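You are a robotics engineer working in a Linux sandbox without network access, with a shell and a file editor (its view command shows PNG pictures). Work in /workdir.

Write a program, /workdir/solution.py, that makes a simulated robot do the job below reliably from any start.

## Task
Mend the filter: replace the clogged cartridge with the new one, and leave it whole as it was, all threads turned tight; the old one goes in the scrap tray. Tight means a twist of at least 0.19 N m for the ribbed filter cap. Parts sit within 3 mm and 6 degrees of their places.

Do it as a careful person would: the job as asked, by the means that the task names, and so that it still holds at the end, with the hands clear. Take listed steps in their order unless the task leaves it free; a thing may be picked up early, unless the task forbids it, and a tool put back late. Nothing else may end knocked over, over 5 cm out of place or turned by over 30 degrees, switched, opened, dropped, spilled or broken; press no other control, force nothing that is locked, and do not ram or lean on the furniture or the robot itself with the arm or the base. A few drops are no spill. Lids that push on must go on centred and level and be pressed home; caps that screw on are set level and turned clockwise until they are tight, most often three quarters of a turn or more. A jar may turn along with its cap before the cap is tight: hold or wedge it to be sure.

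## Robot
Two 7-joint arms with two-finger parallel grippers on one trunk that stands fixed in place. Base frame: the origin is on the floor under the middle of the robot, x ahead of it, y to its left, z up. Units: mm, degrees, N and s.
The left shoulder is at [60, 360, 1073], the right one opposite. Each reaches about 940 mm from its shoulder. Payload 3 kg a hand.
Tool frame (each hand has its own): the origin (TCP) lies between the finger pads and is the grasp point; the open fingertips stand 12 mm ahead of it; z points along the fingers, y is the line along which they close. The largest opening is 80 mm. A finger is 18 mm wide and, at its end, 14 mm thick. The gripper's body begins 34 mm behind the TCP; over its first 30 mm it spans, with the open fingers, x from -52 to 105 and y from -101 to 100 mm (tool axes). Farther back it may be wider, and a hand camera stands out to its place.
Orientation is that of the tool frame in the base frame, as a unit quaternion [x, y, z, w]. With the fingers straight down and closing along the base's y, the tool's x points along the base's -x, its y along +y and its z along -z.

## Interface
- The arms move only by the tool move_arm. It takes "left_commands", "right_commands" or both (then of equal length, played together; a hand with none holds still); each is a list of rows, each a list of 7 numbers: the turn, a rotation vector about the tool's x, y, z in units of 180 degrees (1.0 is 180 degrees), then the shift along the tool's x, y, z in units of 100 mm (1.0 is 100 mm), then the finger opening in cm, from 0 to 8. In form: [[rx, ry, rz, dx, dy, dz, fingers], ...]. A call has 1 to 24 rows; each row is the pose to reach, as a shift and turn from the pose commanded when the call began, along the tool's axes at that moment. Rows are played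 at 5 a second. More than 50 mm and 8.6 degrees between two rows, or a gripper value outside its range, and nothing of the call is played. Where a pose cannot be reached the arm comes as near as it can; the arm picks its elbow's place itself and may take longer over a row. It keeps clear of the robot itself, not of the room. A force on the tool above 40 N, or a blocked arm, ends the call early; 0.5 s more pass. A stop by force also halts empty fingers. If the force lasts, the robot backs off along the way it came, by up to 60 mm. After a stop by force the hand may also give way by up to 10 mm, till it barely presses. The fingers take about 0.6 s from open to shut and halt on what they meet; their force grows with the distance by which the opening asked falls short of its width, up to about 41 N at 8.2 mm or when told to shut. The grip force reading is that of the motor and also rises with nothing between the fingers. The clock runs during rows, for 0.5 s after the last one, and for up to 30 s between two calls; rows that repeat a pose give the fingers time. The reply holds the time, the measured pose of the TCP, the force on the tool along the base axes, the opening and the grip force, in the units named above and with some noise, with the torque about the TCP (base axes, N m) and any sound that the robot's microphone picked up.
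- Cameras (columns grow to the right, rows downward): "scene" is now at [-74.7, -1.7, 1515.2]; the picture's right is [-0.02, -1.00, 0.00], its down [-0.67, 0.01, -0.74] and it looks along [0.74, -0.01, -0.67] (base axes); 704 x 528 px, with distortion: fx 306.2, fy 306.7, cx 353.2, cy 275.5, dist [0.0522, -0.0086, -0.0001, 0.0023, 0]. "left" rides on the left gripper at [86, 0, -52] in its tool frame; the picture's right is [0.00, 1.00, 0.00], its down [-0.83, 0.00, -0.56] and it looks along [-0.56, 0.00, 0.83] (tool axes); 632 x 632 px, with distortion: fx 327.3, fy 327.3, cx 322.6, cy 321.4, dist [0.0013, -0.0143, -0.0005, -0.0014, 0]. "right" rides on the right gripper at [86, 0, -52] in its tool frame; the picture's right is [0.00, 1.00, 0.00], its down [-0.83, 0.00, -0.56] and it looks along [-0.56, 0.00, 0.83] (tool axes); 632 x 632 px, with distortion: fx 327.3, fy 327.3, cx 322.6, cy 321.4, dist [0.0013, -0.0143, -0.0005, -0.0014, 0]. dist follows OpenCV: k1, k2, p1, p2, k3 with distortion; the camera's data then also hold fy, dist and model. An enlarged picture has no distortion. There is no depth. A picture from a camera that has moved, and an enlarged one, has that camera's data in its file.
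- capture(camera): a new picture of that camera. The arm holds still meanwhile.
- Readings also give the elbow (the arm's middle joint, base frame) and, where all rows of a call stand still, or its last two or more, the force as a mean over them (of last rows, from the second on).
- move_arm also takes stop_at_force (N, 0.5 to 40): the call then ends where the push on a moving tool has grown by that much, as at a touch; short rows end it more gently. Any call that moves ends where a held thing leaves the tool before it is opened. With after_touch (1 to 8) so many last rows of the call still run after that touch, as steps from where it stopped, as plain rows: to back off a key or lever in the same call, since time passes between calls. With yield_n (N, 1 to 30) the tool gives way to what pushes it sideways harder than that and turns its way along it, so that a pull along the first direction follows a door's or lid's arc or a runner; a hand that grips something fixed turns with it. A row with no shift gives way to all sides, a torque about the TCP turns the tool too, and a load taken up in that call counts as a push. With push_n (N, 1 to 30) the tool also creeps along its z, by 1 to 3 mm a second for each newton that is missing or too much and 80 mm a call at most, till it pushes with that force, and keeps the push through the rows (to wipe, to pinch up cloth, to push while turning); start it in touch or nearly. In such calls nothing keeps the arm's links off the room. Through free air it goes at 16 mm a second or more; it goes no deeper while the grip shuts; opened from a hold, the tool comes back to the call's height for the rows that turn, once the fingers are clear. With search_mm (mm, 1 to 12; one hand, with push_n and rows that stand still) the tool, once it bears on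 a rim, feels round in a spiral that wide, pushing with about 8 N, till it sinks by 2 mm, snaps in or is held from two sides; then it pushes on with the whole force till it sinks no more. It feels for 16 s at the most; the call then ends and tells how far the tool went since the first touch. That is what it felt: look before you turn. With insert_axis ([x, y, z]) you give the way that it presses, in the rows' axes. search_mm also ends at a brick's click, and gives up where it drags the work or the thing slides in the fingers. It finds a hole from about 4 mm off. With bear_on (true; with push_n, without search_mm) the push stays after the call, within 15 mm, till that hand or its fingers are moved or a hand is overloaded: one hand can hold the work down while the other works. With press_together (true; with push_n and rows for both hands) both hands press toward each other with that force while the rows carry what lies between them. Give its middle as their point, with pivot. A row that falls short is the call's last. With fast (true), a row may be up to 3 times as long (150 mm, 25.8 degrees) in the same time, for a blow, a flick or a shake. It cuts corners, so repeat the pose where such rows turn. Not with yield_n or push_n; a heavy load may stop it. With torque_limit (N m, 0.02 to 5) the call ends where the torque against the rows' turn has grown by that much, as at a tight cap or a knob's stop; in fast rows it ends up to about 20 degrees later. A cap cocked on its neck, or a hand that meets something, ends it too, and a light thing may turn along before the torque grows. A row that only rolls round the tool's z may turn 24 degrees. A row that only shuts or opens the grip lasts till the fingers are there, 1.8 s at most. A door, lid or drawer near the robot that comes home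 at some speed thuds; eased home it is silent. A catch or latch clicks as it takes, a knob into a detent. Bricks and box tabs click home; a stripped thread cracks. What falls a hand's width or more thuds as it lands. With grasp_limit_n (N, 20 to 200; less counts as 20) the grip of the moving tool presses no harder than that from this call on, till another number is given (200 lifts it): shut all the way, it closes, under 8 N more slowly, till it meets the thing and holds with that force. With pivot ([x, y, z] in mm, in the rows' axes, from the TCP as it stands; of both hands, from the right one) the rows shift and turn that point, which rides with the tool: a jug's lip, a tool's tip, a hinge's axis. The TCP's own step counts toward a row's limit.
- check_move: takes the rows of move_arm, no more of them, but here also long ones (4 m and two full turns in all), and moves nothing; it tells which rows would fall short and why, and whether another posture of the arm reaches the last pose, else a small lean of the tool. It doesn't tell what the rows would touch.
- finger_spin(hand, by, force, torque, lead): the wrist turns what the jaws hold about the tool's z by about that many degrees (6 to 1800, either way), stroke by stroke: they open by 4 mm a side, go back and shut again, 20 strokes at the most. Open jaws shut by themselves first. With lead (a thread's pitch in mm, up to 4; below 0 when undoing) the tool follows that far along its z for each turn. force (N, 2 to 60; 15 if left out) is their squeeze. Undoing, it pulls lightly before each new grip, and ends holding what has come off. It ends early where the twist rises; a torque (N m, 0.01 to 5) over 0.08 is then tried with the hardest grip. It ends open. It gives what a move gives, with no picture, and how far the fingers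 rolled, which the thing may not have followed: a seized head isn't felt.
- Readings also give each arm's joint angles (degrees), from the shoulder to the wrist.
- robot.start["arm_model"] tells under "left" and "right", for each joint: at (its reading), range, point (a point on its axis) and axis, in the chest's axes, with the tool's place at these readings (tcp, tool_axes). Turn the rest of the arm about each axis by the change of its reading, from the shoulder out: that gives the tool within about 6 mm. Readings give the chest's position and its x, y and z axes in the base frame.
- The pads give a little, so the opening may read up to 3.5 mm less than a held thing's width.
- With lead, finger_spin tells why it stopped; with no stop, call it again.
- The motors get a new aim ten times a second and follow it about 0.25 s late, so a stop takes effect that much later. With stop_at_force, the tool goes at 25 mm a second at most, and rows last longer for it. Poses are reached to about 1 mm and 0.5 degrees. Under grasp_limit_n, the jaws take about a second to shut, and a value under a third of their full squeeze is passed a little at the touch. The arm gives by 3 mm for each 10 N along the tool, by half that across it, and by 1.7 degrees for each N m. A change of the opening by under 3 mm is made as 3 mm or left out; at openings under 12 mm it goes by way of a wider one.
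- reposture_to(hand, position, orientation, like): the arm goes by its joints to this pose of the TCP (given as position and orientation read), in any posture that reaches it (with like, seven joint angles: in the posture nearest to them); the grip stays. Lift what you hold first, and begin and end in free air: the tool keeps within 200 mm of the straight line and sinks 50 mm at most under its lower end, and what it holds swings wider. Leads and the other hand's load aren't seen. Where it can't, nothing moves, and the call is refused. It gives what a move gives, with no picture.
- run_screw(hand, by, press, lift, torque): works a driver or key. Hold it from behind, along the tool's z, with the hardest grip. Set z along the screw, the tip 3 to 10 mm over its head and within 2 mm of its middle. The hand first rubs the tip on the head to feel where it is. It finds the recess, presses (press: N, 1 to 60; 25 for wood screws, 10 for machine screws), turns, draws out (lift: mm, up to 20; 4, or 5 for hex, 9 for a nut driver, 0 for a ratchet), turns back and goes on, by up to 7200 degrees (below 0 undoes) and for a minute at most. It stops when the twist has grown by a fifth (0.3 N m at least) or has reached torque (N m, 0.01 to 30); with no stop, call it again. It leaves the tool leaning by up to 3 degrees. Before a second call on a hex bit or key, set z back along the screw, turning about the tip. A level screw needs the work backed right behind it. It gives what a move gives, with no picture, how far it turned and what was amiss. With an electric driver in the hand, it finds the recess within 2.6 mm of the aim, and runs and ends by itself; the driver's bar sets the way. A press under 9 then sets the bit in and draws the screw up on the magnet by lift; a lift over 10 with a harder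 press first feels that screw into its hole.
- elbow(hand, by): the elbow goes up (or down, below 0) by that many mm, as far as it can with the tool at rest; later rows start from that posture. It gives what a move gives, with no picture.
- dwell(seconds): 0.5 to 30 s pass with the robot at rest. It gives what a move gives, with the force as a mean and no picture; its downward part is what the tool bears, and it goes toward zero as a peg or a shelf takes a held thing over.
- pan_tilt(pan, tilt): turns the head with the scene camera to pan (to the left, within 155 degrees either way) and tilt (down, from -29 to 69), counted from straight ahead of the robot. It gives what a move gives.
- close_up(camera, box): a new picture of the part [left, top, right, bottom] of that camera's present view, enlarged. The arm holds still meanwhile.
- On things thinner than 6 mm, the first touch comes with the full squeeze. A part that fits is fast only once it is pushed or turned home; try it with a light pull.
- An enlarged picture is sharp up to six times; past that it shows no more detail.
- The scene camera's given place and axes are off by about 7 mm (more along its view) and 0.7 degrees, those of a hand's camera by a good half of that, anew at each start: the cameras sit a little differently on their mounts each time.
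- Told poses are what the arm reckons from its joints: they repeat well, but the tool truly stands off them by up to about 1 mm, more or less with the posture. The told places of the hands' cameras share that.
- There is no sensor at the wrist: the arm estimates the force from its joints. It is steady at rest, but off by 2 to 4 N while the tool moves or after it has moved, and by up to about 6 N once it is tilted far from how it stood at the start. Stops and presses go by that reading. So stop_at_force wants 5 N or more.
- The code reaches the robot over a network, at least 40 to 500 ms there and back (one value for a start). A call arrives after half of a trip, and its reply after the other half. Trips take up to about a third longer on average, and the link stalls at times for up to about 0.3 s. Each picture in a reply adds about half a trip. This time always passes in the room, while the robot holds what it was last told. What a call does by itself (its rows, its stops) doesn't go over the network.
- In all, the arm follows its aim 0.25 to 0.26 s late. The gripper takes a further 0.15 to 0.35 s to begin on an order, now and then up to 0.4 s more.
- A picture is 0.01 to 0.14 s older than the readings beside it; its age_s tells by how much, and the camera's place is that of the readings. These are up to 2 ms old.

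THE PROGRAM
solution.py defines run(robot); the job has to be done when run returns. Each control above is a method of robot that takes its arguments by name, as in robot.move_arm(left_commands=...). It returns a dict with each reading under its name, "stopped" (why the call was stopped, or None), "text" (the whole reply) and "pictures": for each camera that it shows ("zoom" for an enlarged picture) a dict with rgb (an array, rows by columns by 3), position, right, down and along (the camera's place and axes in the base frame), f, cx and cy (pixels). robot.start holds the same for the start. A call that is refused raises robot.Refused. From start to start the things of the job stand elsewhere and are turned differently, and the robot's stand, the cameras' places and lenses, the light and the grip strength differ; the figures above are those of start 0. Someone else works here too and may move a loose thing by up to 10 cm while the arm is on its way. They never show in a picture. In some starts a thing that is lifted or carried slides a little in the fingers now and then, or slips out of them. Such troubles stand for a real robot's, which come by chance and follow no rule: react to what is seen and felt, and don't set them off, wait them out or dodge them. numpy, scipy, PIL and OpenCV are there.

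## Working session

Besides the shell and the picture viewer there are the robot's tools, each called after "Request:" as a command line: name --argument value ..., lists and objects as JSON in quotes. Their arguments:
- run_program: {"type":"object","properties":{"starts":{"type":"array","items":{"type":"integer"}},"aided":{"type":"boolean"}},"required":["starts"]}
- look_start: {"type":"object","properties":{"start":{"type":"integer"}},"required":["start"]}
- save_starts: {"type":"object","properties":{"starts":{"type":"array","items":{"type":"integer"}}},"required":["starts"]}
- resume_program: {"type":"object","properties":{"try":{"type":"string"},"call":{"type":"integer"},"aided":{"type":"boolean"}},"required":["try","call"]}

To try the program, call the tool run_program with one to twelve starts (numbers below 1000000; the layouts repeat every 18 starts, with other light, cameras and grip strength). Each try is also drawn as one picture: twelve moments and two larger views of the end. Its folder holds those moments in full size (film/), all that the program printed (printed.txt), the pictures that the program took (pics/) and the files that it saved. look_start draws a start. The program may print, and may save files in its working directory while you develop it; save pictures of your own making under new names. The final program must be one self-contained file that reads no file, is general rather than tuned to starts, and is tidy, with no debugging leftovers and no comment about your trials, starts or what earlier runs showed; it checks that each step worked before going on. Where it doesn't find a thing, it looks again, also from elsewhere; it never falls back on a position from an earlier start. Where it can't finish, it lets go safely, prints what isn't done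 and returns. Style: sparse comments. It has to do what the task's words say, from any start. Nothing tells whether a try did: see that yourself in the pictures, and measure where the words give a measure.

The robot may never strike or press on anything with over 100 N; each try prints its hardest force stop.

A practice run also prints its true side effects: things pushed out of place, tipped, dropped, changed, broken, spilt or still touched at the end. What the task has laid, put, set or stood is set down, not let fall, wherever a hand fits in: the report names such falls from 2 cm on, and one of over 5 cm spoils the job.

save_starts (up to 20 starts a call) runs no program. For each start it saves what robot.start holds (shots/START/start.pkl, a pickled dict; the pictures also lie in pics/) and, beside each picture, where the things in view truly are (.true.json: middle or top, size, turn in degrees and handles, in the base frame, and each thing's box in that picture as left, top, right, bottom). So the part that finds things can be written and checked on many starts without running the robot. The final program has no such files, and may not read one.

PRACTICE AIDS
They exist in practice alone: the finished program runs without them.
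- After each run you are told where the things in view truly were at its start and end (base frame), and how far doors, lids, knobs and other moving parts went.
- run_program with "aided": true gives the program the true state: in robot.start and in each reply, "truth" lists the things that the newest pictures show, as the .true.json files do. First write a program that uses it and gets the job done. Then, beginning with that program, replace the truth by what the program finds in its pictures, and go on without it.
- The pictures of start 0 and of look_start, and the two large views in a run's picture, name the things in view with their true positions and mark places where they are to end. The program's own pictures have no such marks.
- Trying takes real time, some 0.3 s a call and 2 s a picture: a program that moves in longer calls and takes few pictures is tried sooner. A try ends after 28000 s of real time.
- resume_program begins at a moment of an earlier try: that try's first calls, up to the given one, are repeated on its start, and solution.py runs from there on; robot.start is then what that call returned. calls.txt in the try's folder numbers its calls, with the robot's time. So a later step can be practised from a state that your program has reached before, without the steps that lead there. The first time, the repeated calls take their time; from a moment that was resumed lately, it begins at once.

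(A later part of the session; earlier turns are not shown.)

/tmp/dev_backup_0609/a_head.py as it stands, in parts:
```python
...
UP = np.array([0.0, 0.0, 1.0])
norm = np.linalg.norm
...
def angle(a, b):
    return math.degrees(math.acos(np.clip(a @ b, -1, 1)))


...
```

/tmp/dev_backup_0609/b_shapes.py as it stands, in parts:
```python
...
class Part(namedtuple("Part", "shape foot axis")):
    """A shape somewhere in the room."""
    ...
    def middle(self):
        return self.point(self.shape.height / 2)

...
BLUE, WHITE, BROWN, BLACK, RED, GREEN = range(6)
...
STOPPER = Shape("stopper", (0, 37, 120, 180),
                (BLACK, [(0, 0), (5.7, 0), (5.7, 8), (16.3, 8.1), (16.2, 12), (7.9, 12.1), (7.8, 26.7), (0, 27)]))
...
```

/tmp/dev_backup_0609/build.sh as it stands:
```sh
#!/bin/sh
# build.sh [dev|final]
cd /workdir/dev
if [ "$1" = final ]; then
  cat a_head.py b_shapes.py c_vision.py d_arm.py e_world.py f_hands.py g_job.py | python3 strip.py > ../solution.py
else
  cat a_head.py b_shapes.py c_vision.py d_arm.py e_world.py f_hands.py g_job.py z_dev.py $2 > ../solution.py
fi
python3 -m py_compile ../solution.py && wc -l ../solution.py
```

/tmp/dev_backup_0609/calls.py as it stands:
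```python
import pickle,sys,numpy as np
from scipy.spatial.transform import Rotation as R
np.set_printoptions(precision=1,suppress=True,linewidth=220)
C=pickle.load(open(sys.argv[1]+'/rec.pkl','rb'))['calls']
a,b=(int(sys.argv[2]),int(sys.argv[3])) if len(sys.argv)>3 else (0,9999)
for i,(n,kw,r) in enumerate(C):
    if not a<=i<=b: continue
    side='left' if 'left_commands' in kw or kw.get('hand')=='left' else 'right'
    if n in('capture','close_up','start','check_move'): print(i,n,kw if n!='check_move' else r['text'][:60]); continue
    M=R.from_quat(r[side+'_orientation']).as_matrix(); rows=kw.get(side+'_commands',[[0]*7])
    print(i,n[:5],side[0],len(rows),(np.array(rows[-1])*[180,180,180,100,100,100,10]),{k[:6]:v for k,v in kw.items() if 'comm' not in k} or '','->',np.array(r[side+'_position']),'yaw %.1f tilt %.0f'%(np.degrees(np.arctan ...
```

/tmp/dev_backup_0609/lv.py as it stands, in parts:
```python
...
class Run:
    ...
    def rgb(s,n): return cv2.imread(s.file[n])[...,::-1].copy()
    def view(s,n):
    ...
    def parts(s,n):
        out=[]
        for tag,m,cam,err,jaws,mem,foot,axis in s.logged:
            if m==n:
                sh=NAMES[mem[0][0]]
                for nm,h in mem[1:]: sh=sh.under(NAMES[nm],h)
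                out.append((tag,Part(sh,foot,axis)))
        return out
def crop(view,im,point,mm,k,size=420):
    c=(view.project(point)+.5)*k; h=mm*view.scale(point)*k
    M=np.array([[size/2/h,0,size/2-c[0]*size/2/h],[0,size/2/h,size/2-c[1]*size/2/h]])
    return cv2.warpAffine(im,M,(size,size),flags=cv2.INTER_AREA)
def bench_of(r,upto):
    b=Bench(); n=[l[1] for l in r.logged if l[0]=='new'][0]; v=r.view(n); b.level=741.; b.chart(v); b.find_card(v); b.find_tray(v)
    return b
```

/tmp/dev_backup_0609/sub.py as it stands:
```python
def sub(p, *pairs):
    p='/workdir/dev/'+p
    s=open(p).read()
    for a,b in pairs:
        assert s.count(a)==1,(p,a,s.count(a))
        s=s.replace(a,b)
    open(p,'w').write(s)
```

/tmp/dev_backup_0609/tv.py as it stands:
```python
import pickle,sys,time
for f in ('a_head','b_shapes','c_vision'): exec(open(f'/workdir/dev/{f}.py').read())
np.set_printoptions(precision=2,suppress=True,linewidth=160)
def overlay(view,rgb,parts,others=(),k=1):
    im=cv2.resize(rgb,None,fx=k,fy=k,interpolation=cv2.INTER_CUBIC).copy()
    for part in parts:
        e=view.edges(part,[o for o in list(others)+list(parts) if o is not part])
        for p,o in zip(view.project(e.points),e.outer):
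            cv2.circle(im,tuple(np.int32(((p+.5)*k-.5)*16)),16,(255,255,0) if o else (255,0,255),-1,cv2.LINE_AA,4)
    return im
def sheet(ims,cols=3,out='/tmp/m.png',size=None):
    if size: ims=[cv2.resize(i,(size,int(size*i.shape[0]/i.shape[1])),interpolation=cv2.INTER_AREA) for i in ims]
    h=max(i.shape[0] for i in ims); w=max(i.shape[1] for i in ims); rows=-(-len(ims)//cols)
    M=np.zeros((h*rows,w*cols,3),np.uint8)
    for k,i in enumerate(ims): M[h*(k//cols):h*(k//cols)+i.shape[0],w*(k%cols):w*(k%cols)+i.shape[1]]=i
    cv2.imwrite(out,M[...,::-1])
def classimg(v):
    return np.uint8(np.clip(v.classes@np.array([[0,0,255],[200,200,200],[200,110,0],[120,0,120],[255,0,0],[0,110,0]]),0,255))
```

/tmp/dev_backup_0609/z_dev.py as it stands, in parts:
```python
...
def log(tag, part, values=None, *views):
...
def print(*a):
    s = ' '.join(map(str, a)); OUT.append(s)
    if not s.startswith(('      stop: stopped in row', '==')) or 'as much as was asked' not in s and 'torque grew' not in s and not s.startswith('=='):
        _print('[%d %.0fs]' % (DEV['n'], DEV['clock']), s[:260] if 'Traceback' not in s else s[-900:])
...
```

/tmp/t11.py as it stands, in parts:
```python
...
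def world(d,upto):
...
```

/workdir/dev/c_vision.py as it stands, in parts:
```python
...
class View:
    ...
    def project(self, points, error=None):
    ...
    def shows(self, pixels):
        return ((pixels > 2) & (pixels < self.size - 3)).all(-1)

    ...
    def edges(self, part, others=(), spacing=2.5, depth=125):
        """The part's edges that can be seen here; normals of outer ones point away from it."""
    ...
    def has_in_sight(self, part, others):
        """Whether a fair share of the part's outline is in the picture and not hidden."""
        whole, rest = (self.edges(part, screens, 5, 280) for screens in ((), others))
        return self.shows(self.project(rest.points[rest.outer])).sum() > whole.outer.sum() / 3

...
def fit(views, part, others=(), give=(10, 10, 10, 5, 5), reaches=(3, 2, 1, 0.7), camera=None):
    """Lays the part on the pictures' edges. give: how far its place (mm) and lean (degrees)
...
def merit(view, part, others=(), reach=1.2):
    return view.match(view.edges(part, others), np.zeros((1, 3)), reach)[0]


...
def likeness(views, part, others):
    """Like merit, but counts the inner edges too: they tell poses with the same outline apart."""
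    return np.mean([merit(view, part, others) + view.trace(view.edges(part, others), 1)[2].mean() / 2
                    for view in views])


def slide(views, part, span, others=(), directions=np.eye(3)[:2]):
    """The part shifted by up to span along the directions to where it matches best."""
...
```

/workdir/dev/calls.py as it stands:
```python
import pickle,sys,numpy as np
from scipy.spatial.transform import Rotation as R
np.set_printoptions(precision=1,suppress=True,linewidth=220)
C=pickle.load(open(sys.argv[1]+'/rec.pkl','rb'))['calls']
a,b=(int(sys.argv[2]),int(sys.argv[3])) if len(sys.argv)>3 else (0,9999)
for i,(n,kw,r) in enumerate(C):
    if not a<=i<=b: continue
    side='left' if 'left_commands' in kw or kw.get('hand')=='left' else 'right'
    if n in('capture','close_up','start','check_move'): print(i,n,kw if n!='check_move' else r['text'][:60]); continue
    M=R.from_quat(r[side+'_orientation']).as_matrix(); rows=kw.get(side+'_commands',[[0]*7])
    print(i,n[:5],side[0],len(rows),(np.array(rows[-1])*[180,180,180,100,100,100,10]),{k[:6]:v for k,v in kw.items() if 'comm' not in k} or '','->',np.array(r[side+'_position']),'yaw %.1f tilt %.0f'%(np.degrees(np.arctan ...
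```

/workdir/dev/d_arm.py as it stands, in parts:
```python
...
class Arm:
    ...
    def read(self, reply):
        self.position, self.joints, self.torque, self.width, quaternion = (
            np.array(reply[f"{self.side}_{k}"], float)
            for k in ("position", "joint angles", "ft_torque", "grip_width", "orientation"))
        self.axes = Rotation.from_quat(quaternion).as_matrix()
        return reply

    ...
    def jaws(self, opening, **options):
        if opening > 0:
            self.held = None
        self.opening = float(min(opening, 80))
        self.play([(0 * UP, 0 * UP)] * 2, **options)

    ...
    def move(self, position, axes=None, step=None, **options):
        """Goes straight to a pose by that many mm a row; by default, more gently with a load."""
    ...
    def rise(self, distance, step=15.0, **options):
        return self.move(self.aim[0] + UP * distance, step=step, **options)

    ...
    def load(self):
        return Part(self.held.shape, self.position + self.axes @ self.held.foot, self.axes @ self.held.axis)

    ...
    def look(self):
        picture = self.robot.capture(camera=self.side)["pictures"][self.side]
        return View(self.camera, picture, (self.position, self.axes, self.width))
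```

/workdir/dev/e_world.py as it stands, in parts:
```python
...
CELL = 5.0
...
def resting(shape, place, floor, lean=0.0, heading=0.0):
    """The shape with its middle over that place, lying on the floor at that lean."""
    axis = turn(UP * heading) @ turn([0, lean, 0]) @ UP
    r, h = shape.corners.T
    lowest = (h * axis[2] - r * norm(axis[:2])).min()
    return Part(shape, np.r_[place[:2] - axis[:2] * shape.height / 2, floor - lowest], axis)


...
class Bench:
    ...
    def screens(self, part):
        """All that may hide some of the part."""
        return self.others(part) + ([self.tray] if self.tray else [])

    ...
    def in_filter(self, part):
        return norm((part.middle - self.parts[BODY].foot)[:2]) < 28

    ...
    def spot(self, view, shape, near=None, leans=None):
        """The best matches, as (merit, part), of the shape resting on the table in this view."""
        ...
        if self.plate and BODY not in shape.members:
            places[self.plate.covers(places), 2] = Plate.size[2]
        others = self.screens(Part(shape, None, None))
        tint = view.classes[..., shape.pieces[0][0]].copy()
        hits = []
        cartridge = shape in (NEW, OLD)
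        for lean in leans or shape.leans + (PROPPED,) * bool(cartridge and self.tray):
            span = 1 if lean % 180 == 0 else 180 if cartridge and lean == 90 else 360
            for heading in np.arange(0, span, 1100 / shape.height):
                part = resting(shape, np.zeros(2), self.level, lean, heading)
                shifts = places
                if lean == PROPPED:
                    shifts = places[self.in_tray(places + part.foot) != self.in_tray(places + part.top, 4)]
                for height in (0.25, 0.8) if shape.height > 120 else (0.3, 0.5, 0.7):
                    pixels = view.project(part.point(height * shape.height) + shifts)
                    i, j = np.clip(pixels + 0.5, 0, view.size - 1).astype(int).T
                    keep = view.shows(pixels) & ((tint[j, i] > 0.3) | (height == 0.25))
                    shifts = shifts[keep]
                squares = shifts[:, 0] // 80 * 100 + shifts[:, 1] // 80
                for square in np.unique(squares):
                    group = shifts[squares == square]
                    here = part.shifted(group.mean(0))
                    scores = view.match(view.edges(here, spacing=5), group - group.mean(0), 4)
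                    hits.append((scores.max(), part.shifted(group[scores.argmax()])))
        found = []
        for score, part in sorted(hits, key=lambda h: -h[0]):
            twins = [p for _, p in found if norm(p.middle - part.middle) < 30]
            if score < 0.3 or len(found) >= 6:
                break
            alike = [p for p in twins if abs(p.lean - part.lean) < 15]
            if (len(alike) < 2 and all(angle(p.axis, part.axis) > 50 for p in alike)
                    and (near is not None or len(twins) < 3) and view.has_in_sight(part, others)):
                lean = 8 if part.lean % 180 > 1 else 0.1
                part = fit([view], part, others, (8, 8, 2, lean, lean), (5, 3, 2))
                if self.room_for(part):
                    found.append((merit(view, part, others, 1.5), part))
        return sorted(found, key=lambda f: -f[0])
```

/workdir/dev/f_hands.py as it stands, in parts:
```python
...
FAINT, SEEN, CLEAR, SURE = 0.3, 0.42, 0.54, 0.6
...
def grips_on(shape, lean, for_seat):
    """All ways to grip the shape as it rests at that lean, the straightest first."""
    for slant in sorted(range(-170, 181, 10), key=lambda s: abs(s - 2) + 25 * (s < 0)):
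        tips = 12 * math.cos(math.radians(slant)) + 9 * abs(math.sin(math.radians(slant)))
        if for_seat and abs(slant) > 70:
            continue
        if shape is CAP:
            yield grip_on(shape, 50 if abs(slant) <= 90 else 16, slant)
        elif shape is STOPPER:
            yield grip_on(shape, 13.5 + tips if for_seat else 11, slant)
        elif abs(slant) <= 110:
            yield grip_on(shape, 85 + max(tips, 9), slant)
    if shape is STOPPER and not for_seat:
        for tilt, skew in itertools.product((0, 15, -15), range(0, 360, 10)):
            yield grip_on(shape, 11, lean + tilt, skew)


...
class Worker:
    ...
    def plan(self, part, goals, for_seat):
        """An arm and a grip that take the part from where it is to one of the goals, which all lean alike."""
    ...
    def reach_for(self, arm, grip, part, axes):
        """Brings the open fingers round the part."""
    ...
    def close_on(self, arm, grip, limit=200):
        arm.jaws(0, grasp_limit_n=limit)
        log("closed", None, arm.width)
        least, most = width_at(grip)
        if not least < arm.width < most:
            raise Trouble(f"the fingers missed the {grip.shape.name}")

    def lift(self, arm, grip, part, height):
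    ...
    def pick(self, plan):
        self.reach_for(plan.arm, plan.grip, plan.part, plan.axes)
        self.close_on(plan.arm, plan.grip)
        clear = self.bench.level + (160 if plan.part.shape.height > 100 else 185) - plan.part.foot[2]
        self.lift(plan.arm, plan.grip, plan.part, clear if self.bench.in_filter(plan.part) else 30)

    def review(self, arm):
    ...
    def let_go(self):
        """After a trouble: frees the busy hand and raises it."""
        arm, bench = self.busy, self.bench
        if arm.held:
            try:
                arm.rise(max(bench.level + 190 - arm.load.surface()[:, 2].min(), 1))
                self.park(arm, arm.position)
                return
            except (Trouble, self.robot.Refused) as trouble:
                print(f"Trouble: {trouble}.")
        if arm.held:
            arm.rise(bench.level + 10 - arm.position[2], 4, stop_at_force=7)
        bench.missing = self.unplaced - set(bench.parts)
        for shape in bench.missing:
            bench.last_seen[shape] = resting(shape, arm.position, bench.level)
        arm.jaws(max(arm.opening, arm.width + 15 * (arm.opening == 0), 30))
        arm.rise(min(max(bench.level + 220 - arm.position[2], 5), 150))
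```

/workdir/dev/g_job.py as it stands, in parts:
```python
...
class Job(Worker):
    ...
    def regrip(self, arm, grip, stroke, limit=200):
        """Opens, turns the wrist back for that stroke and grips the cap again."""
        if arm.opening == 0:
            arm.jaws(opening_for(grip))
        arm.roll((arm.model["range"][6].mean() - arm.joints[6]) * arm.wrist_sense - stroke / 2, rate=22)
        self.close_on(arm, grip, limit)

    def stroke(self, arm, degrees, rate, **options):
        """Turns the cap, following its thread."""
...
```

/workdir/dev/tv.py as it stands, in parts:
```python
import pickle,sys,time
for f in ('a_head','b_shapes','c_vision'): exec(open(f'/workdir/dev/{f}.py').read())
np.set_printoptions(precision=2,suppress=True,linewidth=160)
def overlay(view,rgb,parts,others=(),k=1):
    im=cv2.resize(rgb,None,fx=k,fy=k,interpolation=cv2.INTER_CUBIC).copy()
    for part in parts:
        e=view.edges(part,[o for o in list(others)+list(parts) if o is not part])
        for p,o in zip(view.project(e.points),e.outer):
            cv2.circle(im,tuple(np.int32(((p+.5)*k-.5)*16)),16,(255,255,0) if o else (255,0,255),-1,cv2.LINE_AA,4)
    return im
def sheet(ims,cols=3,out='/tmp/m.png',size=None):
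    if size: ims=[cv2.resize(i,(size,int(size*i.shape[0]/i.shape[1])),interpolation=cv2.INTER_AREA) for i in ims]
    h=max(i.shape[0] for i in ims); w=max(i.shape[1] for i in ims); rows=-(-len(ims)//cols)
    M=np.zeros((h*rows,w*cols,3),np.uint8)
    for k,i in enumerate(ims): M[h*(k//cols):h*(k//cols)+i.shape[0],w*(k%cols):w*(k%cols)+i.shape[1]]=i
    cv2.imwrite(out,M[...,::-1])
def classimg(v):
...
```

View /tmp/v.png

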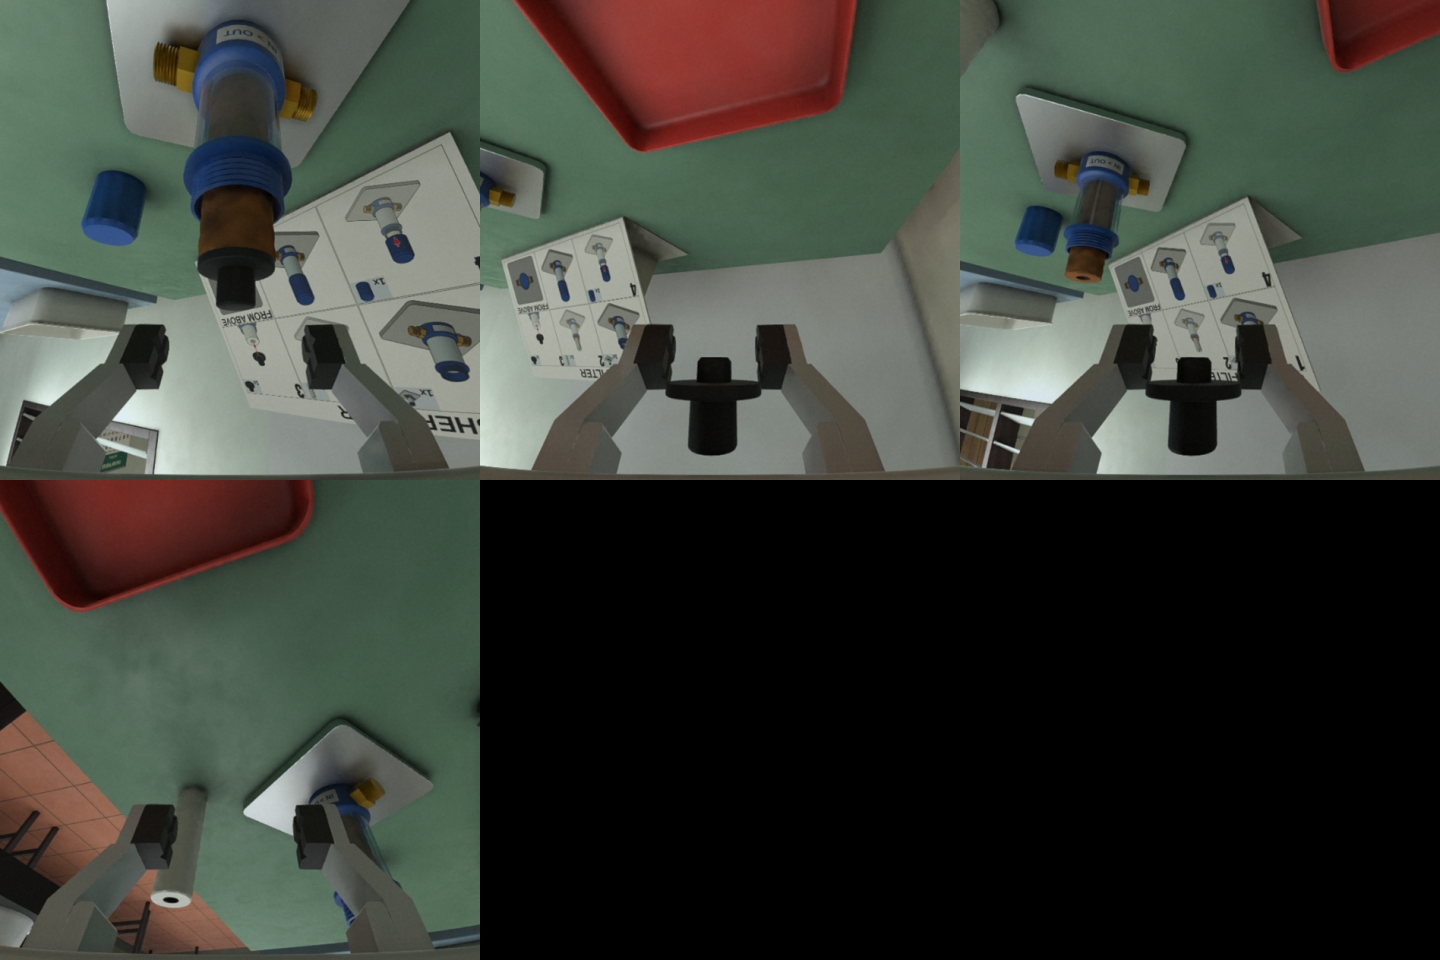

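```bash
cd /workdir; cat > /tmp/t16.py <<'E'
import pickle,glob,re,numpy as np,os
from scipy.spatial.transform import Rotation
from collections import defaultdict
T=defaultdict(list); ev=[]
for d in sorted(glob.glob('/workdir/runs/0[1-3]*_start*')):
    if not os.path.exists(d+'/rec.pkl') or not os.path.exists(d+'/log.txt'): continue
    try: calls=pickle.load(open(d+'/rec.pkl','rb'))['calls']
    except Exception: continue
    L=open(d+'/log.txt').read()
    m=re.search(r'SCRAP_OLD.*?\n(\d+) +\d+s closed',L,re.S)
    if not m: continue
    n=int(m.group(1))
    if n+3>=len(calls): continue
    side='left' if 'left_commands' in calls[n][1] else 'right'
    r=calls[n][2]; ax=Rotation.from_quat(r[side+'_orientation']).as_matrix(); s=round(np.degrees(np.arccos(-ax[2,2]))/10)*10
    ws=[calls[n+k][2].get(side+'_grip_width') for k in range(0,3)]
    T[s].append((d.split('start')[1],ws[0],r[side+'_position'][2]))
    st=[calls[n+k][2].get('stopped') for k in (1,2)]
    if any(st) or abs(ws[1]-ws[0])>0.3 or 'start16' in d: ev.append((d[-13:],side,s,r[side+'_position'][2],ws,r[side+'_grip_force'],[str(x)[:60] for x in st if x]))
for s in sorted(T): print(s,len(T[s]),sorted({(int(a)%18) for a,_,_ in T[s]}),np.percentile([w for _,w,_ in T[s]],(0,10,50,90,100)),np.percentile([z for _,_,z in T[s]],(0,50,100)))
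for e in ev: print(e)
E
python3 /tmp/t16.py; for s in 301 304; do grep -n -B3 -A3 "left the tool" runs/023_start$s/calls.txt | cut -c1-150; done; python3 - <<'E'
exec(open('/workdir/dev/lv.py').read())
r=Run('/workdir/runs/038_start16'); v=r.view(134); im=r.rgb(134)
im=np.uint8(255*(im/255.)**0.5); k=4; im=cv2.resize(im,None,fx=k,fy=k,interpolation=cv2.INTER_CUBIC)
p,ax,w=v.jaws
for z in (12,0,-5,-8,-10,-12):
  for x in (9,-9):
    for s in (1,):
        c=(v.project((p+ax@[x,s*w/2,z])[None])[0]+.5)*k; cv2.circle(im,tuple(map(int,c)),3,(255,0,0) if x>0 else (0,255,255),-1); cv2.putText(im,str(z),(int(c[0])+4,int(c[1])),0,.4,(255,255,0))
cv2.imwrite('/tmp/v.png',im[400*k:610*k,180*k:460*k,::-1])
E
```

```text
0 84 [1, 2, 3, 4, 5, 6, 7, 8, 10, 11, 12, 13, 14, 15, 17] [32.3  32.8  33.45 33.6  33.7 ] [837.4 881.7 884.2]
10 9 [0, 12] [32.9  32.98 33.2  33.52 33.6 ] [882.6 883.6 885.6]
20 9 [0, 3] [32.5 32.5 33.5 33.7 33.7] [883.7 884.4 885.7]
30 16 [3, 9, 10, 16] [32.5  32.8  33.15 33.55 33.6 ] [842.   884.65 886.1 ]
('ns/016_start2', 'right', 0, 837.4, [33.6, 33.0, 33.0], 24.4, [])
('s/018_start16', 'right', 30, 883.3, [33.6, 33.6, 33.6], 25.4, [])
('s/018_start26', 'left', 0, 880.7, [33.4, 32.7, 32.7], 24.9, [])
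('/020_start115', 'left', 0, 881.3, [32.9, 32.5, 32.5], 41.8, [])
('/022_start208', 'left', 0, 882.1, [33.3, 33.3, 0.0], 27.7, ['stopped in row 5 (left hand): the held thing left the tool; '])
('s/035_start16', 'left', 30, 884.2, [32.8, 32.8, 32.8], 24.6, [])
('ns/035_start3', 'left', 20, 884.8, [33.7, 32.6, 32.6], 34.0, ['stopped in row 5 (left hand): the force on the tool changed '])
('s/036_start16', 'left', 30, 884.5, [32.8, 32.8, 32.8], 24.8, [])
('s/037_start16', 'left', 30, 884.8, [32.8, 32.8, 32.8], 25.2, [])
('s/038_start16', 'left', 30, 884.9, [32.8, 32.8, 32.8], 25.3, [])
('ns/038_start3', 'left', 20, 884.9, [33.7, 33.7, 14.3], 34.3, ['stopped in row 4 (left hand): the held thing left the tool; '])
```

View /tmp/v.png

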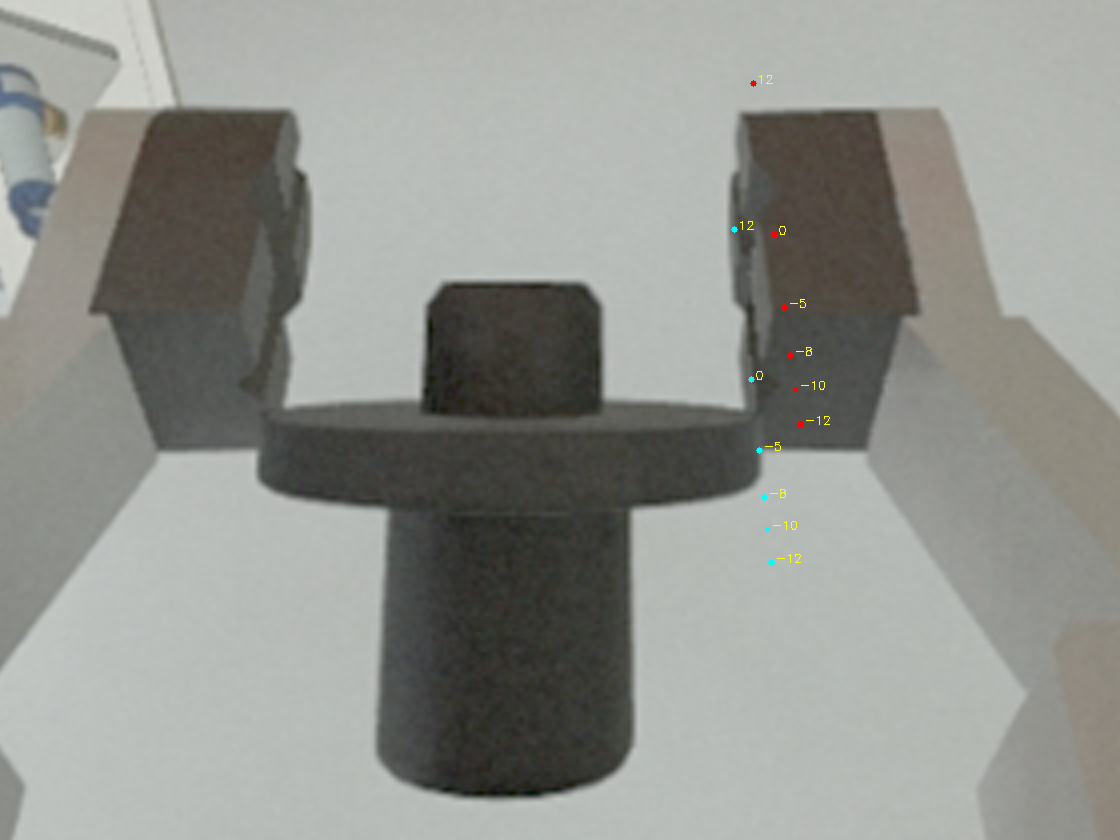

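```bash
cd /workdir/dev; cat > x_exp.py <<'E'

def run(robot):
    arm = Arm(robot, 'left'); arm.opening = 55.0
    start = arm.aim[0].copy(); ax = arm.aim[1].copy()
    print('start', start)
    for dz in (0, 0, -1, -2, -3, -4, -5, -6, -7):
        arm.move(start + UP * dz, ax, step=3)
        z = arm.position[2]
        arm.jaws(0, grasp_limit_n=200); w0 = arm.width
        if w0 < 36:
            arm.move(start + UP * (dz + 7), step=2, stop_at_force=10); w1 = arm.width
            arm.look()
            arm.move(start + UP * dz, step=2, stop_at_force=6)
        else: w1 = None
        print(dz, z, w0, w1)
        arm.jaws(55)
    arm.move(start, ax); arm.jaws(39)
    print(arm.rise(-10, 1.5, stop_at_force=6), arm.position)
    arm.jaws(55); arm.rise(50)
E
cat a_head.py b_shapes.py c_vision.py d_arm.py x_exp.py > ../solution.py
```

```text
(no output)
```

Request:
resume_program --try "038_start16" --call 126

```text
start 16: the program ran to its end; ended at 307 s after 53 calls; force stops 0; side effects: none; picture: runs/039_start16/film.png
truly, at the start (base frame, mm): washer filter body middle [790.0, -137.0, 802.0], turned -141.0 degrees; cartridge middle [633.0, -98.0, 794.0], turned -146.0 degrees; ribbed filter cap middle [790.0, -137.0, 882.0], turned -141.0 degrees; clogged cartridge middle [790.0, -137.0, 837.0], turned -141.0 degrees; scrap tray top [720.0, 210.0, 744.0], turned -90.0 degrees; scrap tray middle [720.0, 210.0, 757.0], turned -90.0 degrees
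truly, at the end (base frame, mm): washer filter body middle [790.0, -137.0, 802.0], turned -141.0 degrees; cartridge middle [633.0, -98.0, 794.0], turned -146.0 degrees; cartridge stopper middle [790.0, -137.0, 896.0], turned -142.0 degrees; ribbed filter cap middle [821.0, -330.0, 773.0], turned -157.0 degrees; clogged cartridge middle [790.0, -137.0, 837.0], turned -140.0 degrees; scrap tray top [720.0, 210.0, 744.0], turned -90.0 degrees; filter leaflet middle [1081.0, -196.0, 873.0], turned -77.0 degrees; scrap tray middle [720.0, 210.0, 757.0], turned -90.0 degrees
start [ 789.4 -137.3  884.9]
0 884.9 32.8 32.8
0 884.7 32.8 32.8
-1 883.6 32.5 32.5
-2 882.8 32.5 32.5
-3 881.6 32.5 32.5
-4 881.0 32.5 32.4
-5 879.6 32.5 32.5
-6 878.4 42.8 None
-7 877.6 42.8 None
True [ 788.9 -137.3  880.2]
```

```bash
cd /workdir; python3 - <<'E'
import glob,cv2,numpy as np
fs=[f for f in sorted(glob.glob('/workdir/runs/039_start16/pics/*left.png')) if '/000' not in f]
print([f[-14:] for f in fs])
ims=[cv2.resize(np.uint8(255*(cv2.imread(f)[380:600,220:420]/255.)**0.55),None,fx=1.4,fy=1.4) for f in fs[:7]]
cv2.imwrite('/tmp/v.png',np.vstack([np.hstack(ims[:4]),np.hstack(ims[4:7]+[0*ims[0]]*(8-len(ims)))]))
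E
```

```text
['s/160_left.png', 's/167_left.png', 's/173_left.png', 's/180_left.png', 's/186_left.png', 's/193_left.png', 's/200_left.png']
```

View /tmp/v.png

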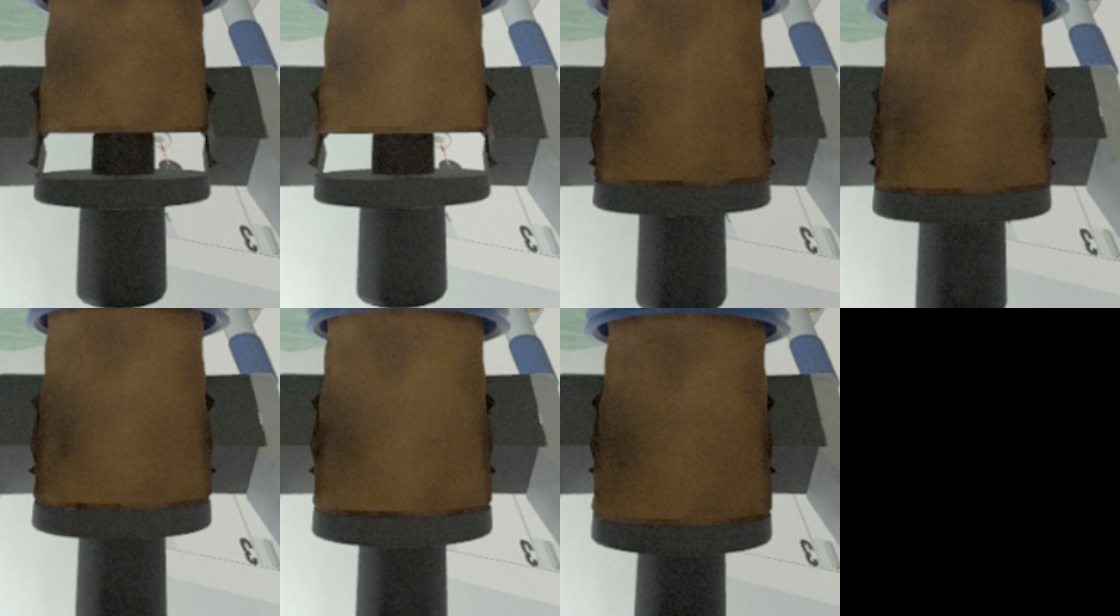

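```bash
cd /workdir; awk '$1>=212 && $1<=273' runs/038_start9/log.txt | awk '/sighted/{if(++k>6)next}1' | cut -c1-130 | head -30; python3 dev/calls.py runs/038_start9 225 245 | grep -E "capture|close" | cut -c1-120
```

```text
221  437s first   filter+ [ 807. -108.  802.] 0* [0.72]
224  442s study   filter+ [ 807. -109.  803.] 0* [0.7 0.7]
224  442s seated  stopper [ 794. -112.  897.] 0* [  0.33 -12.78  -3.2   -0.16]
224  442s seated  new car [ 807. -109.  837.] 0* [ 0.8   0.2  -0.48 -0.28]
224  442s FIND_DROPPED_PARTS 
232  460s first   old car [769. 371. 798.] 0* [0.8]
235  465s study   old car [769. 371. 799.] 0* [0.8  0.79]
235  465s seated  stopper [767. 379. 847.] 1* [  0.1   -2.1    7.38 -11.11]
238  472s first   stopper [820. -23. 765.] 38* [0.   0.38 0.38 0.36 0.32 0.29 0.28]
246  482s sighted stopper [ 906. -582.  755.] 127* 0.42
246  482s sighted stopper [ 907. -582.  755.] 119* 0.4
246  482s sighted stopper [ 907. -582.  756.] 37* 0.39
246  482s sighted stopper [858. 612. 754.] 119* 0.34
246  482s sighted stopper [858. 616. 754.] 120* 0.32
246  482s sighted stopper [624. 121. 754.] 119* 0.3
232 capture {'camera': 'left'}
235 capture {'camera': 'left'}
238 capture {'camera': 'left'}
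243 capture {'camera': 'scene'}
244 close_up {'camera': 'scene', 'box': [164, 151, 348, 370]}
245 close_up {'camera': 'scene', 'box': [302, 151, 485, 370]}
```

```bash
cd /workdir; cat > /tmp/t17.py <<'E'
exec(open('/tmp/t11.py').read().split("if __name__")[0])
r,w,b=world('/workdir/runs/038_start9',240); b.parts.pop(STOPPER,None)
P=np.array([626.,122,753]); ims=[]
for n in sorted(r.file):
    if 243<=n<=273:
        v=r.view(n); px=v.project(P[None])[0]
        if v.shows(px):
            h=b.spot(v,STOPPER); hn=b.spot(v,STOPPER,P)
            cl=v.classes[int(px[1])-1:int(px[1])+2,int(px[0])-1:int(px[0])+2].mean((0,1))
            print(n,v.camera.name,px.round(),cl.round(2),r.rgb(n)[int(px[1]),int(px[0])],v.camera.table_colour,[(round(float(s),2),p.middle.round()[:2].tolist()) for s,p in h[:3]],[(round(float(s),2),round(p.lean)) for s,p in hn[:3]])
            ims.append(crop(v,r.rgb(n),P[None][0],60,1,300))
cv2.imwrite('/tmp/v.png',np.hstack(ims[:5])[...,::-1])
E
python3 /tmp/t17.py
```

```text
243 scene [345. 312.] [0.   0.31 0.   1.   0.   0.  ] [47 44 42] [100.86 122.68  94.43] [(0.56, [625.0, 125.0]), (0.55, [856.0, 615.0]), (0.51, [625.0, 124.0])] [(0.56, 116), (0.51, 39), (0.49, 119)]
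244 scene [565. 385.] [0.   0.48 0.   0.96 0.   0.  ] [66 64 61] [ 91.85 110.47  84.  ] [(0.34, [857.0, 612.0]), (0.32, [858.0, 616.0]), (0.28, [854.0, 613.0])] [(0.28, 0), (0.28, 39), (0.26, 180)]
245 scene [237. 385.] [0.   0.28 0.   1.   0.   0.  ] [65 62 60] [105.01 128.02  98.24] [(0.31, [620.0, 126.0]), (0.3, [624.0, 121.0]), (0.26, [625.0, 124.0])] [(0.34, 180), (0.31, 35), (0.3, 34)]
249 left [ 77. 270.] [0.   0.19 0.   1.   0.   0.  ] [36 37 37] [74.41 96.07 79.64] [(0.49, [1007.0, 242.0]), (0.31, [562.0, 449.0]), (0.3, [628.0, 124.0])] [(0.38, 40), (0.3, 0), (0.27, 123)]
255 left [365. 250.] [0.   0.36 0.   1.   0.   0.  ] [47 49 49] [ 86.27 112.22  93.05] [(0.39, [1013.0, -18.0]), (0.38, [628.0, 121.0]), (0.34, [628.0, 121.0])] [(0.38, 35), (0.37, 120), (0.34, 121)]
264 right [541. 351.] [0.   0.13 0.   1.   0.   0.  ] [52 51 53] [105.64 133.68 110.17] [(0.43, [944.0, -182.0]), (0.33, [623.0, 119.0]), (0.32, [776.0, -84.0])] [(0.33, 41), (0.33, 123), (0.28, 0)]
```

View /tmp/v.png

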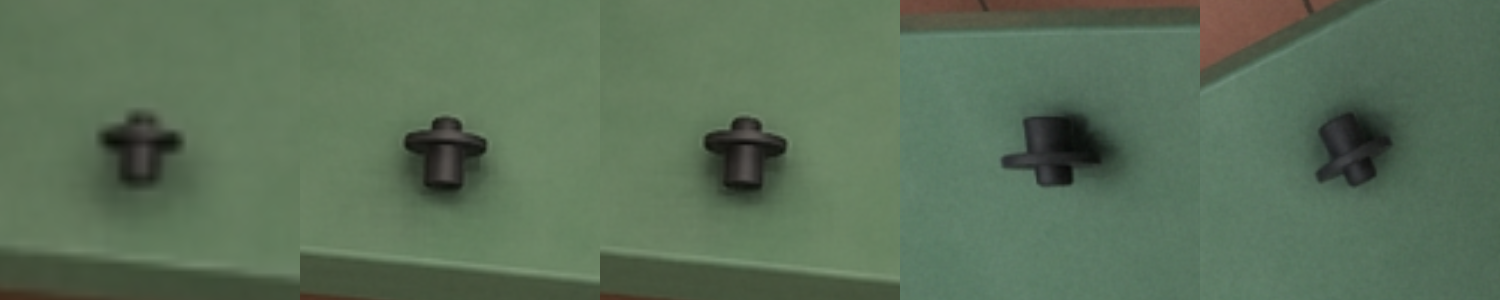

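```bash
cd /workdir; cat > /tmp/t18.py <<'E'
exec(open('/tmp/t11.py').read().split("if __name__")[0])
r,w,b=world('/workdir/runs/038_start9',240); b.parts.pop(STOPPER,None)
P=np.array([626.,122,753]); ims=[]
print(b.tray.origin, b.plate, [(s.name,p.middle.round()) for s,p in b.parts.items()])
for n in (245,249,255):
    v=r.view(n); best=[]
    for hd in range(0,360,20):
        p=resting(STOPPER,P,741,120,hd); p=slide([v],p,10); p=fit([v],p,(),(8,8,2,8,8),(5,3,2))
        best.append((merit(v,p,(),1.5),hd,p))
    s,hd,p=max(best,key=lambda t:t[0]); print(n,s,hd,p.middle,p.lean,merit(v,p,b.screens(p),1.5),v.has_in_sight(p,b.screens(p)))
    k=4; im=cv2.resize(r.rgb(n),None,fx=k,fy=k); e=v.edges(p)
    for q,o in zip(v.project(e.points),e.outer): cv2.circle(im,tuple(map(int,(q+.5)*k)),1,(255,0,0) if o else (255,255,0),-1)
    ims.append(crop(v,im,p.middle,35,k,350))
    ims.append(crop(v,cv2.resize(np.uint8(255*np.dstack([v.classes[...,BLACK]]*3)),None,fx=k,fy=k),p.middle,35,k,350))
cv2.imwrite('/tmp/v.png',np.hstack(ims[:4])[...,::-1])
E
python3 /tmp/t18.py
```

```text
[770. 370. 741.] None [('filter', array([ 807., -109.,  803.])), ('cap', array([ 807., -109.,  882.])), ('old cartridge', array([769., 371., 799.])), ('new cartridge', array([ 807., -109.,  837.]))]
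245 0.6571115515697962 200 [622.3  123.12 754.37] 119.92311841393104 0.6571115515697962 True
249 0.575614751771439 200 [626.72 123.01 754.09] 118.6555735891406 0.575614751771439 True
255 0.714685247185525 200 [626.42 121.84 754.3 ] 118.57920230768057 0.714685247185525 True
```

View /tmp/v.png

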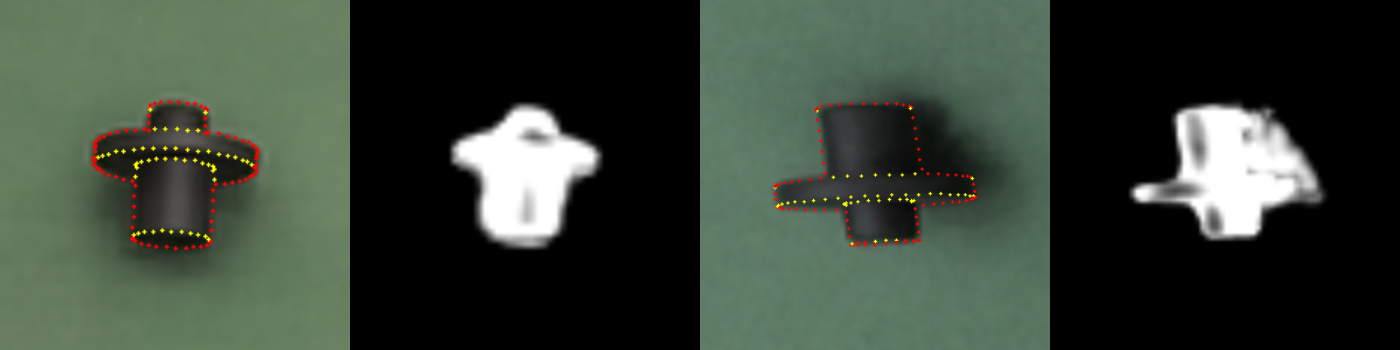

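```bash
cd /workdir; cat > /tmp/t19.py <<'E'
exec(open('/tmp/t11.py').read().split("if __name__")[0])
src=open('/workdir/dev/e_world.py').read()
variants={'now':[],
 'h20':[("1100 / shape.height","min(1100 / shape.height, 20)")],
 'slide':[("part = fit([view], part, others, (8, 8, 2","part = fit([view], slide([view], part, 6, others), others, (8, 8, 2")],
 'h20+slide':[("1100 / shape.height","min(1100 / shape.height, 20)"),("part = fit([view], part, others, (8, 8, 2","part = fit([view], slide([view], part, 6, others), others, (8, 8, 2")],
 'h20+r2.5':[("1100 / shape.height","min(1100 / shape.height, 20)"),("group - group.mean(0), 4)","group - group.mean(0), min(shape.height / 11, 4))")],
}
if len(sys.argv)>1: variants=eval(open(sys.argv[1]).read())
spots={}
for k,subs in variants.items():
    s=src
    for a,c in subs: assert a in s,a; s=s.replace(a,c)
    g=dict(globals()); exec(s,g); spots[k]=g['Bench'].spot
if not os.path.exists('/tmp/cases.pkl'):
    cases=[]
    for d in sorted(glob.glob('/workdir/runs/03[4-8]_start*')):
        r=Run(d); seen=[]
        if not r.file: continue
        for tag,n,cam,err,jaws,mem,foot,axis in r.logged:
            if tag=='study' and mem[0][0]=='stopper' and n in r.file and foot[2]<790:
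                p=Part(STOPPER,foot,axis); v=r.view(n)
                if merit(v,p,())>0.66 and not any(norm(p.middle-q.middle)<15 and abs(p.lean-q.lean)<15 for m,q in seen if m!=n-3 and m!=n) and len(seen)<8:
                    seen.append((n,p)); cases.append((d,n,foot,axis))
                    z=[m for m in r.file if n-16<m<n and 'zoom' in r.calls[m][2]['pictures']]
                    cases+= [(d,m,foot,axis) for m in z]
    p=resting(STOPPER,np.array([626.4,122]),741,120,178)
    cases+=[('/workdir/runs/038_start9',n,p.foot,p.axis) for n in (244,245,249,255,264)]
    pickle.dump(cases,open('/tmp/cases.pkl','wb'))
cases=pickle.load(open('/tmp/cases.pkl','rb')); res={k:[] for k in spots}; last=None
for d,n,foot,axis in cases:
    if d!=last: r=Run(d); b=bench_of(r,0); last=d
    p=Part(STOPPER,foot,axis); v=r.view(n)
    if not v.shows(v.project(p.middle[None])[0]): continue
    zoom=v.camera.name=='scene'
    for k,f in spots.items():
        t=time.time(); h=f(b,v,STOPPER,None if zoom else p.middle); t=time.time()-t
        near=[(s,q) for s,q in h if norm(q.middle-p.middle)<25]
        res[k].append((zoom,bool(near and near[0][0]>SEEN),any(angle(q.axis,p.axis)<25 and s>near[0][0]-0.2 for s,q in near),bool(near) and angle(near[0][1].axis,p.axis)<25,t))
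for k,x in res.items():
    x=np.array(x,float)
    for z in (1,0): y=x[x[:,0]==z]; print(k,'zoom' if z else 'hand',len(y),'seen,listed,first,time',y[:,1:].mean(0))
E
timeout 570 python3 /tmp/t19.py
```

```text
now zoom 20 seen,listed,first,time [0.6  0.3  0.3  1.07]
now hand 37 seen,listed,first,time [0.84 0.65 0.43 0.67]
h20 zoom 20 seen,listed,first,time [0.5  0.5  0.4  1.71]
h20 hand 37 seen,listed,first,time [0.84 0.62 0.32 0.94]
slide zoom 20 seen,listed,first,time [0.7  0.3  0.3  1.09]
slide hand 37 seen,listed,first,time [0.92 0.62 0.35 0.72]
h20+slide zoom 20 seen,listed,first,time [0.65 0.5  0.4  1.74]
h20+slide hand 37 seen,listed,first,time [0.92 0.62 0.24 0.99]
h20+r2.5 zoom 20 seen,listed,first,time [0.8  0.7  0.65 1.65]
h20+r2.5 hand 37 seen,listed,first,time [0.97 0.86 0.49 0.89]
```

```bash
cd /workdir; cat > /tmp/t20.py <<'E'
exec(open('/tmp/t11.py').read().split("if __name__")[0])
cases=pickle.load(open('/tmp/cases.pkl','rb')); out=[]; memo={}; last=None; ch=0
for d,n,foot,axis in cases:
    if d!=last: r=Run(d); b=bench_of(r,0); last=d
    key=(d,tuple(foot))
    if key not in memo:
        p=Part(STOPPER,foot,axis); memo[key]=p
        if '038_start9' not in d:
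            m=max(k for k in r.file if k<n); vs=[r.view(m),r.view(n)]
            floor=min(p.foot[2]+(STOPPER.corners[:,1]*axis[2]-STOPPER.corners[:,0]*norm(axis[:2])))
            c=[p]+[fit(vs,slide(vs,resting(STOPPER,p.middle,floor,l,h),6),(),(5,5,1,8,8),(3,2,1,.7)) for l in STOPPER.leans for h in (range(0,360,30) if l%180 else [0])]
            sc=[likeness(vs,q,()) for q in c]; q=c[int(np.argmax(sc))]; memo[key]=q
            if angle(q.axis,p.axis)>25: ch+=1; print(d[-12:],n,round(p.lean),round(q.lean),round(angle(q.axis,p.axis)),round(sc[0],2),round(max(sc),2))
    out.append((d,n,memo[key].foot,memo[key].axis))
print(len(memo),ch); pickle.dump(out,open('/tmp/cases.pkl','wb'))
E
python3 /tmp/t20.py; cat > /tmp/var.txt <<'E'
{'now':[],
 'h20+r2.5':[("1100 / shape.height","min(1100 / shape.height, 20)"),("group - group.mean(0), 4)","group - group.mean(0), min(shape.height / 11, 4))")],
 'h20+r1.8':[("1100 / shape.height","min(1100 / shape.height, 20)"),("group - group.mean(0), 4)","group - group.mean(0), min(shape.height / 15, 4))")],
 'h20+r1.8+fine':[("1100 / shape.height","min(1100 / shape.height, 20)"),("group - group.mean(0), 4)","group - group.mean(0), min(shape.height / 15, 4))"),("        places = np.c_[places, np.zeros(len(places))]","        places = np.vstack([places + d for d in itertools.product((0, 2.5), repeat=2)])\n        places = np.c_[places, np.zeros(len(places))]")],
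}
E
timeout 400 python3 /tmp/t19.py /tmp/var.txt
```

```text
/037_start16 944 1 35 34 0.9 1.09
/037_start16 1015 135 37 169 0.95 1.03
/037_start16 1285 1 34 33 0.88 1.07
26 3
now zoom 20 seen,listed,first,time [0.6  0.3  0.3  1.06]
now hand 37 seen,listed,first,time [0.84 0.68 0.43 0.65]
h20+r2.5 zoom 20 seen,listed,first,time [0.8  0.7  0.65 1.61]
h20+r2.5 hand 37 seen,listed,first,time [0.97 0.81 0.49 0.87]
h20+r1.8 zoom 20 seen,listed,first,time [0.8  0.8  0.75 1.63]
h20+r1.8 hand 37 seen,listed,first,time [1.   0.84 0.57 0.83]
h20+r1.8+fine zoom 20 seen,listed,first,time [0.8  0.8  0.8  2.39]
h20+r1.8+fine hand 37 seen,listed,first,time [1.   0.97 0.7  0.98]
```

```bash
cd /workdir/dev; python3 - <<'E'
exec(open('sub.py').read())
sub('e_world.py',
("""        places = np.c_[places, np.zeros(len(places))]
""","""        if shape is STOPPER:
            places = np.vstack([places + step for step in itertools.product((0, CELL / 2), repeat=2)])
        places = np.c_[places, np.zeros(len(places))]
"""),
("np.arange(0, span, 1100 / shape.height)","np.arange(0, span, min(1100 / shape.height, 20))"),
("group - group.mean(0), 4)","group - group.mean(0), min(shape.height / 15, 4))"))
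sub('f_hands.py',
("""        self.reach_for(plan.arm, plan.grip, plan.part, plan.axes)
        self.close_on(plan.arm, plan.grip)
        clear = self.bench.level + (160 if plan.part.shape.height > 100 else 185) - plan.part.foot[2]
        self.lift(plan.arm, plan.grip, plan.part, clear if self.bench.in_filter(plan.part) else 30)
""","""        arm, grip, part = plan[:3]
        self.reach_for(arm, grip, part, plan.axes)
        if len(part.shape.members) > 1:
            # The stopper's flange is as wide as the cartridge: keep the pads below it, as the filter's neck allows.
            arm.jaws(40)
            arm.rise(-8, 1.5, stop_at_force=6)
            arm.rise(0.7)
        self.close_on(arm, grip)
        clear = self.bench.level + (160 if part.shape.height > 100 else 185) - part.foot[2]
        self.lift(arm, grip, part, clear if self.bench.in_filter(part) else 30)
"""),
("""        if arm.held:
            arm.rise(bench.level + 10 - arm.position[2], 4, stop_at_force=7)
""","""        if arm.opening == 0:
            arm.jaws(0)
            # Whatever is still between the fingers is brought down before they open.
            if arm.width > 8:
                arm.rise(bench.level + 10 - arm.position[2], 4, stop_at_force=7)
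"""))
E
awk 'length>120' [a-g]_*.py; sed -n '/def let_go/,$p' f_hands.py; ./build.sh dev
```

```text
    def let_go(self):
        """After a trouble: frees the busy hand and raises it."""
        arm, bench = self.busy, self.bench
        if arm.held:
            try:
                arm.rise(max(bench.level + 190 - arm.load.surface()[:, 2].min(), 1))
                self.park(arm, arm.position)
                return
            except (Trouble, self.robot.Refused) as trouble:
                print(f"Trouble: {trouble}.")
        if arm.opening == 0:
            arm.jaws(0)
            # Whatever is still between the fingers is brought down before they open.
            if arm.width > 8:
                arm.rise(bench.level + 10 - arm.position[2], 4, stop_at_force=7)
        bench.missing = self.unplaced - set(bench.parts)
        for shape in bench.missing:
            bench.last_seen[shape] = resting(shape, arm.position, bench.level)
        arm.jaws(max(arm.opening, arm.width + 15 * (arm.opening == 0), 30))
        arm.rise(min(max(bench.level + 220 - arm.position[2], 5), 150))


1715 ../solution.py
```

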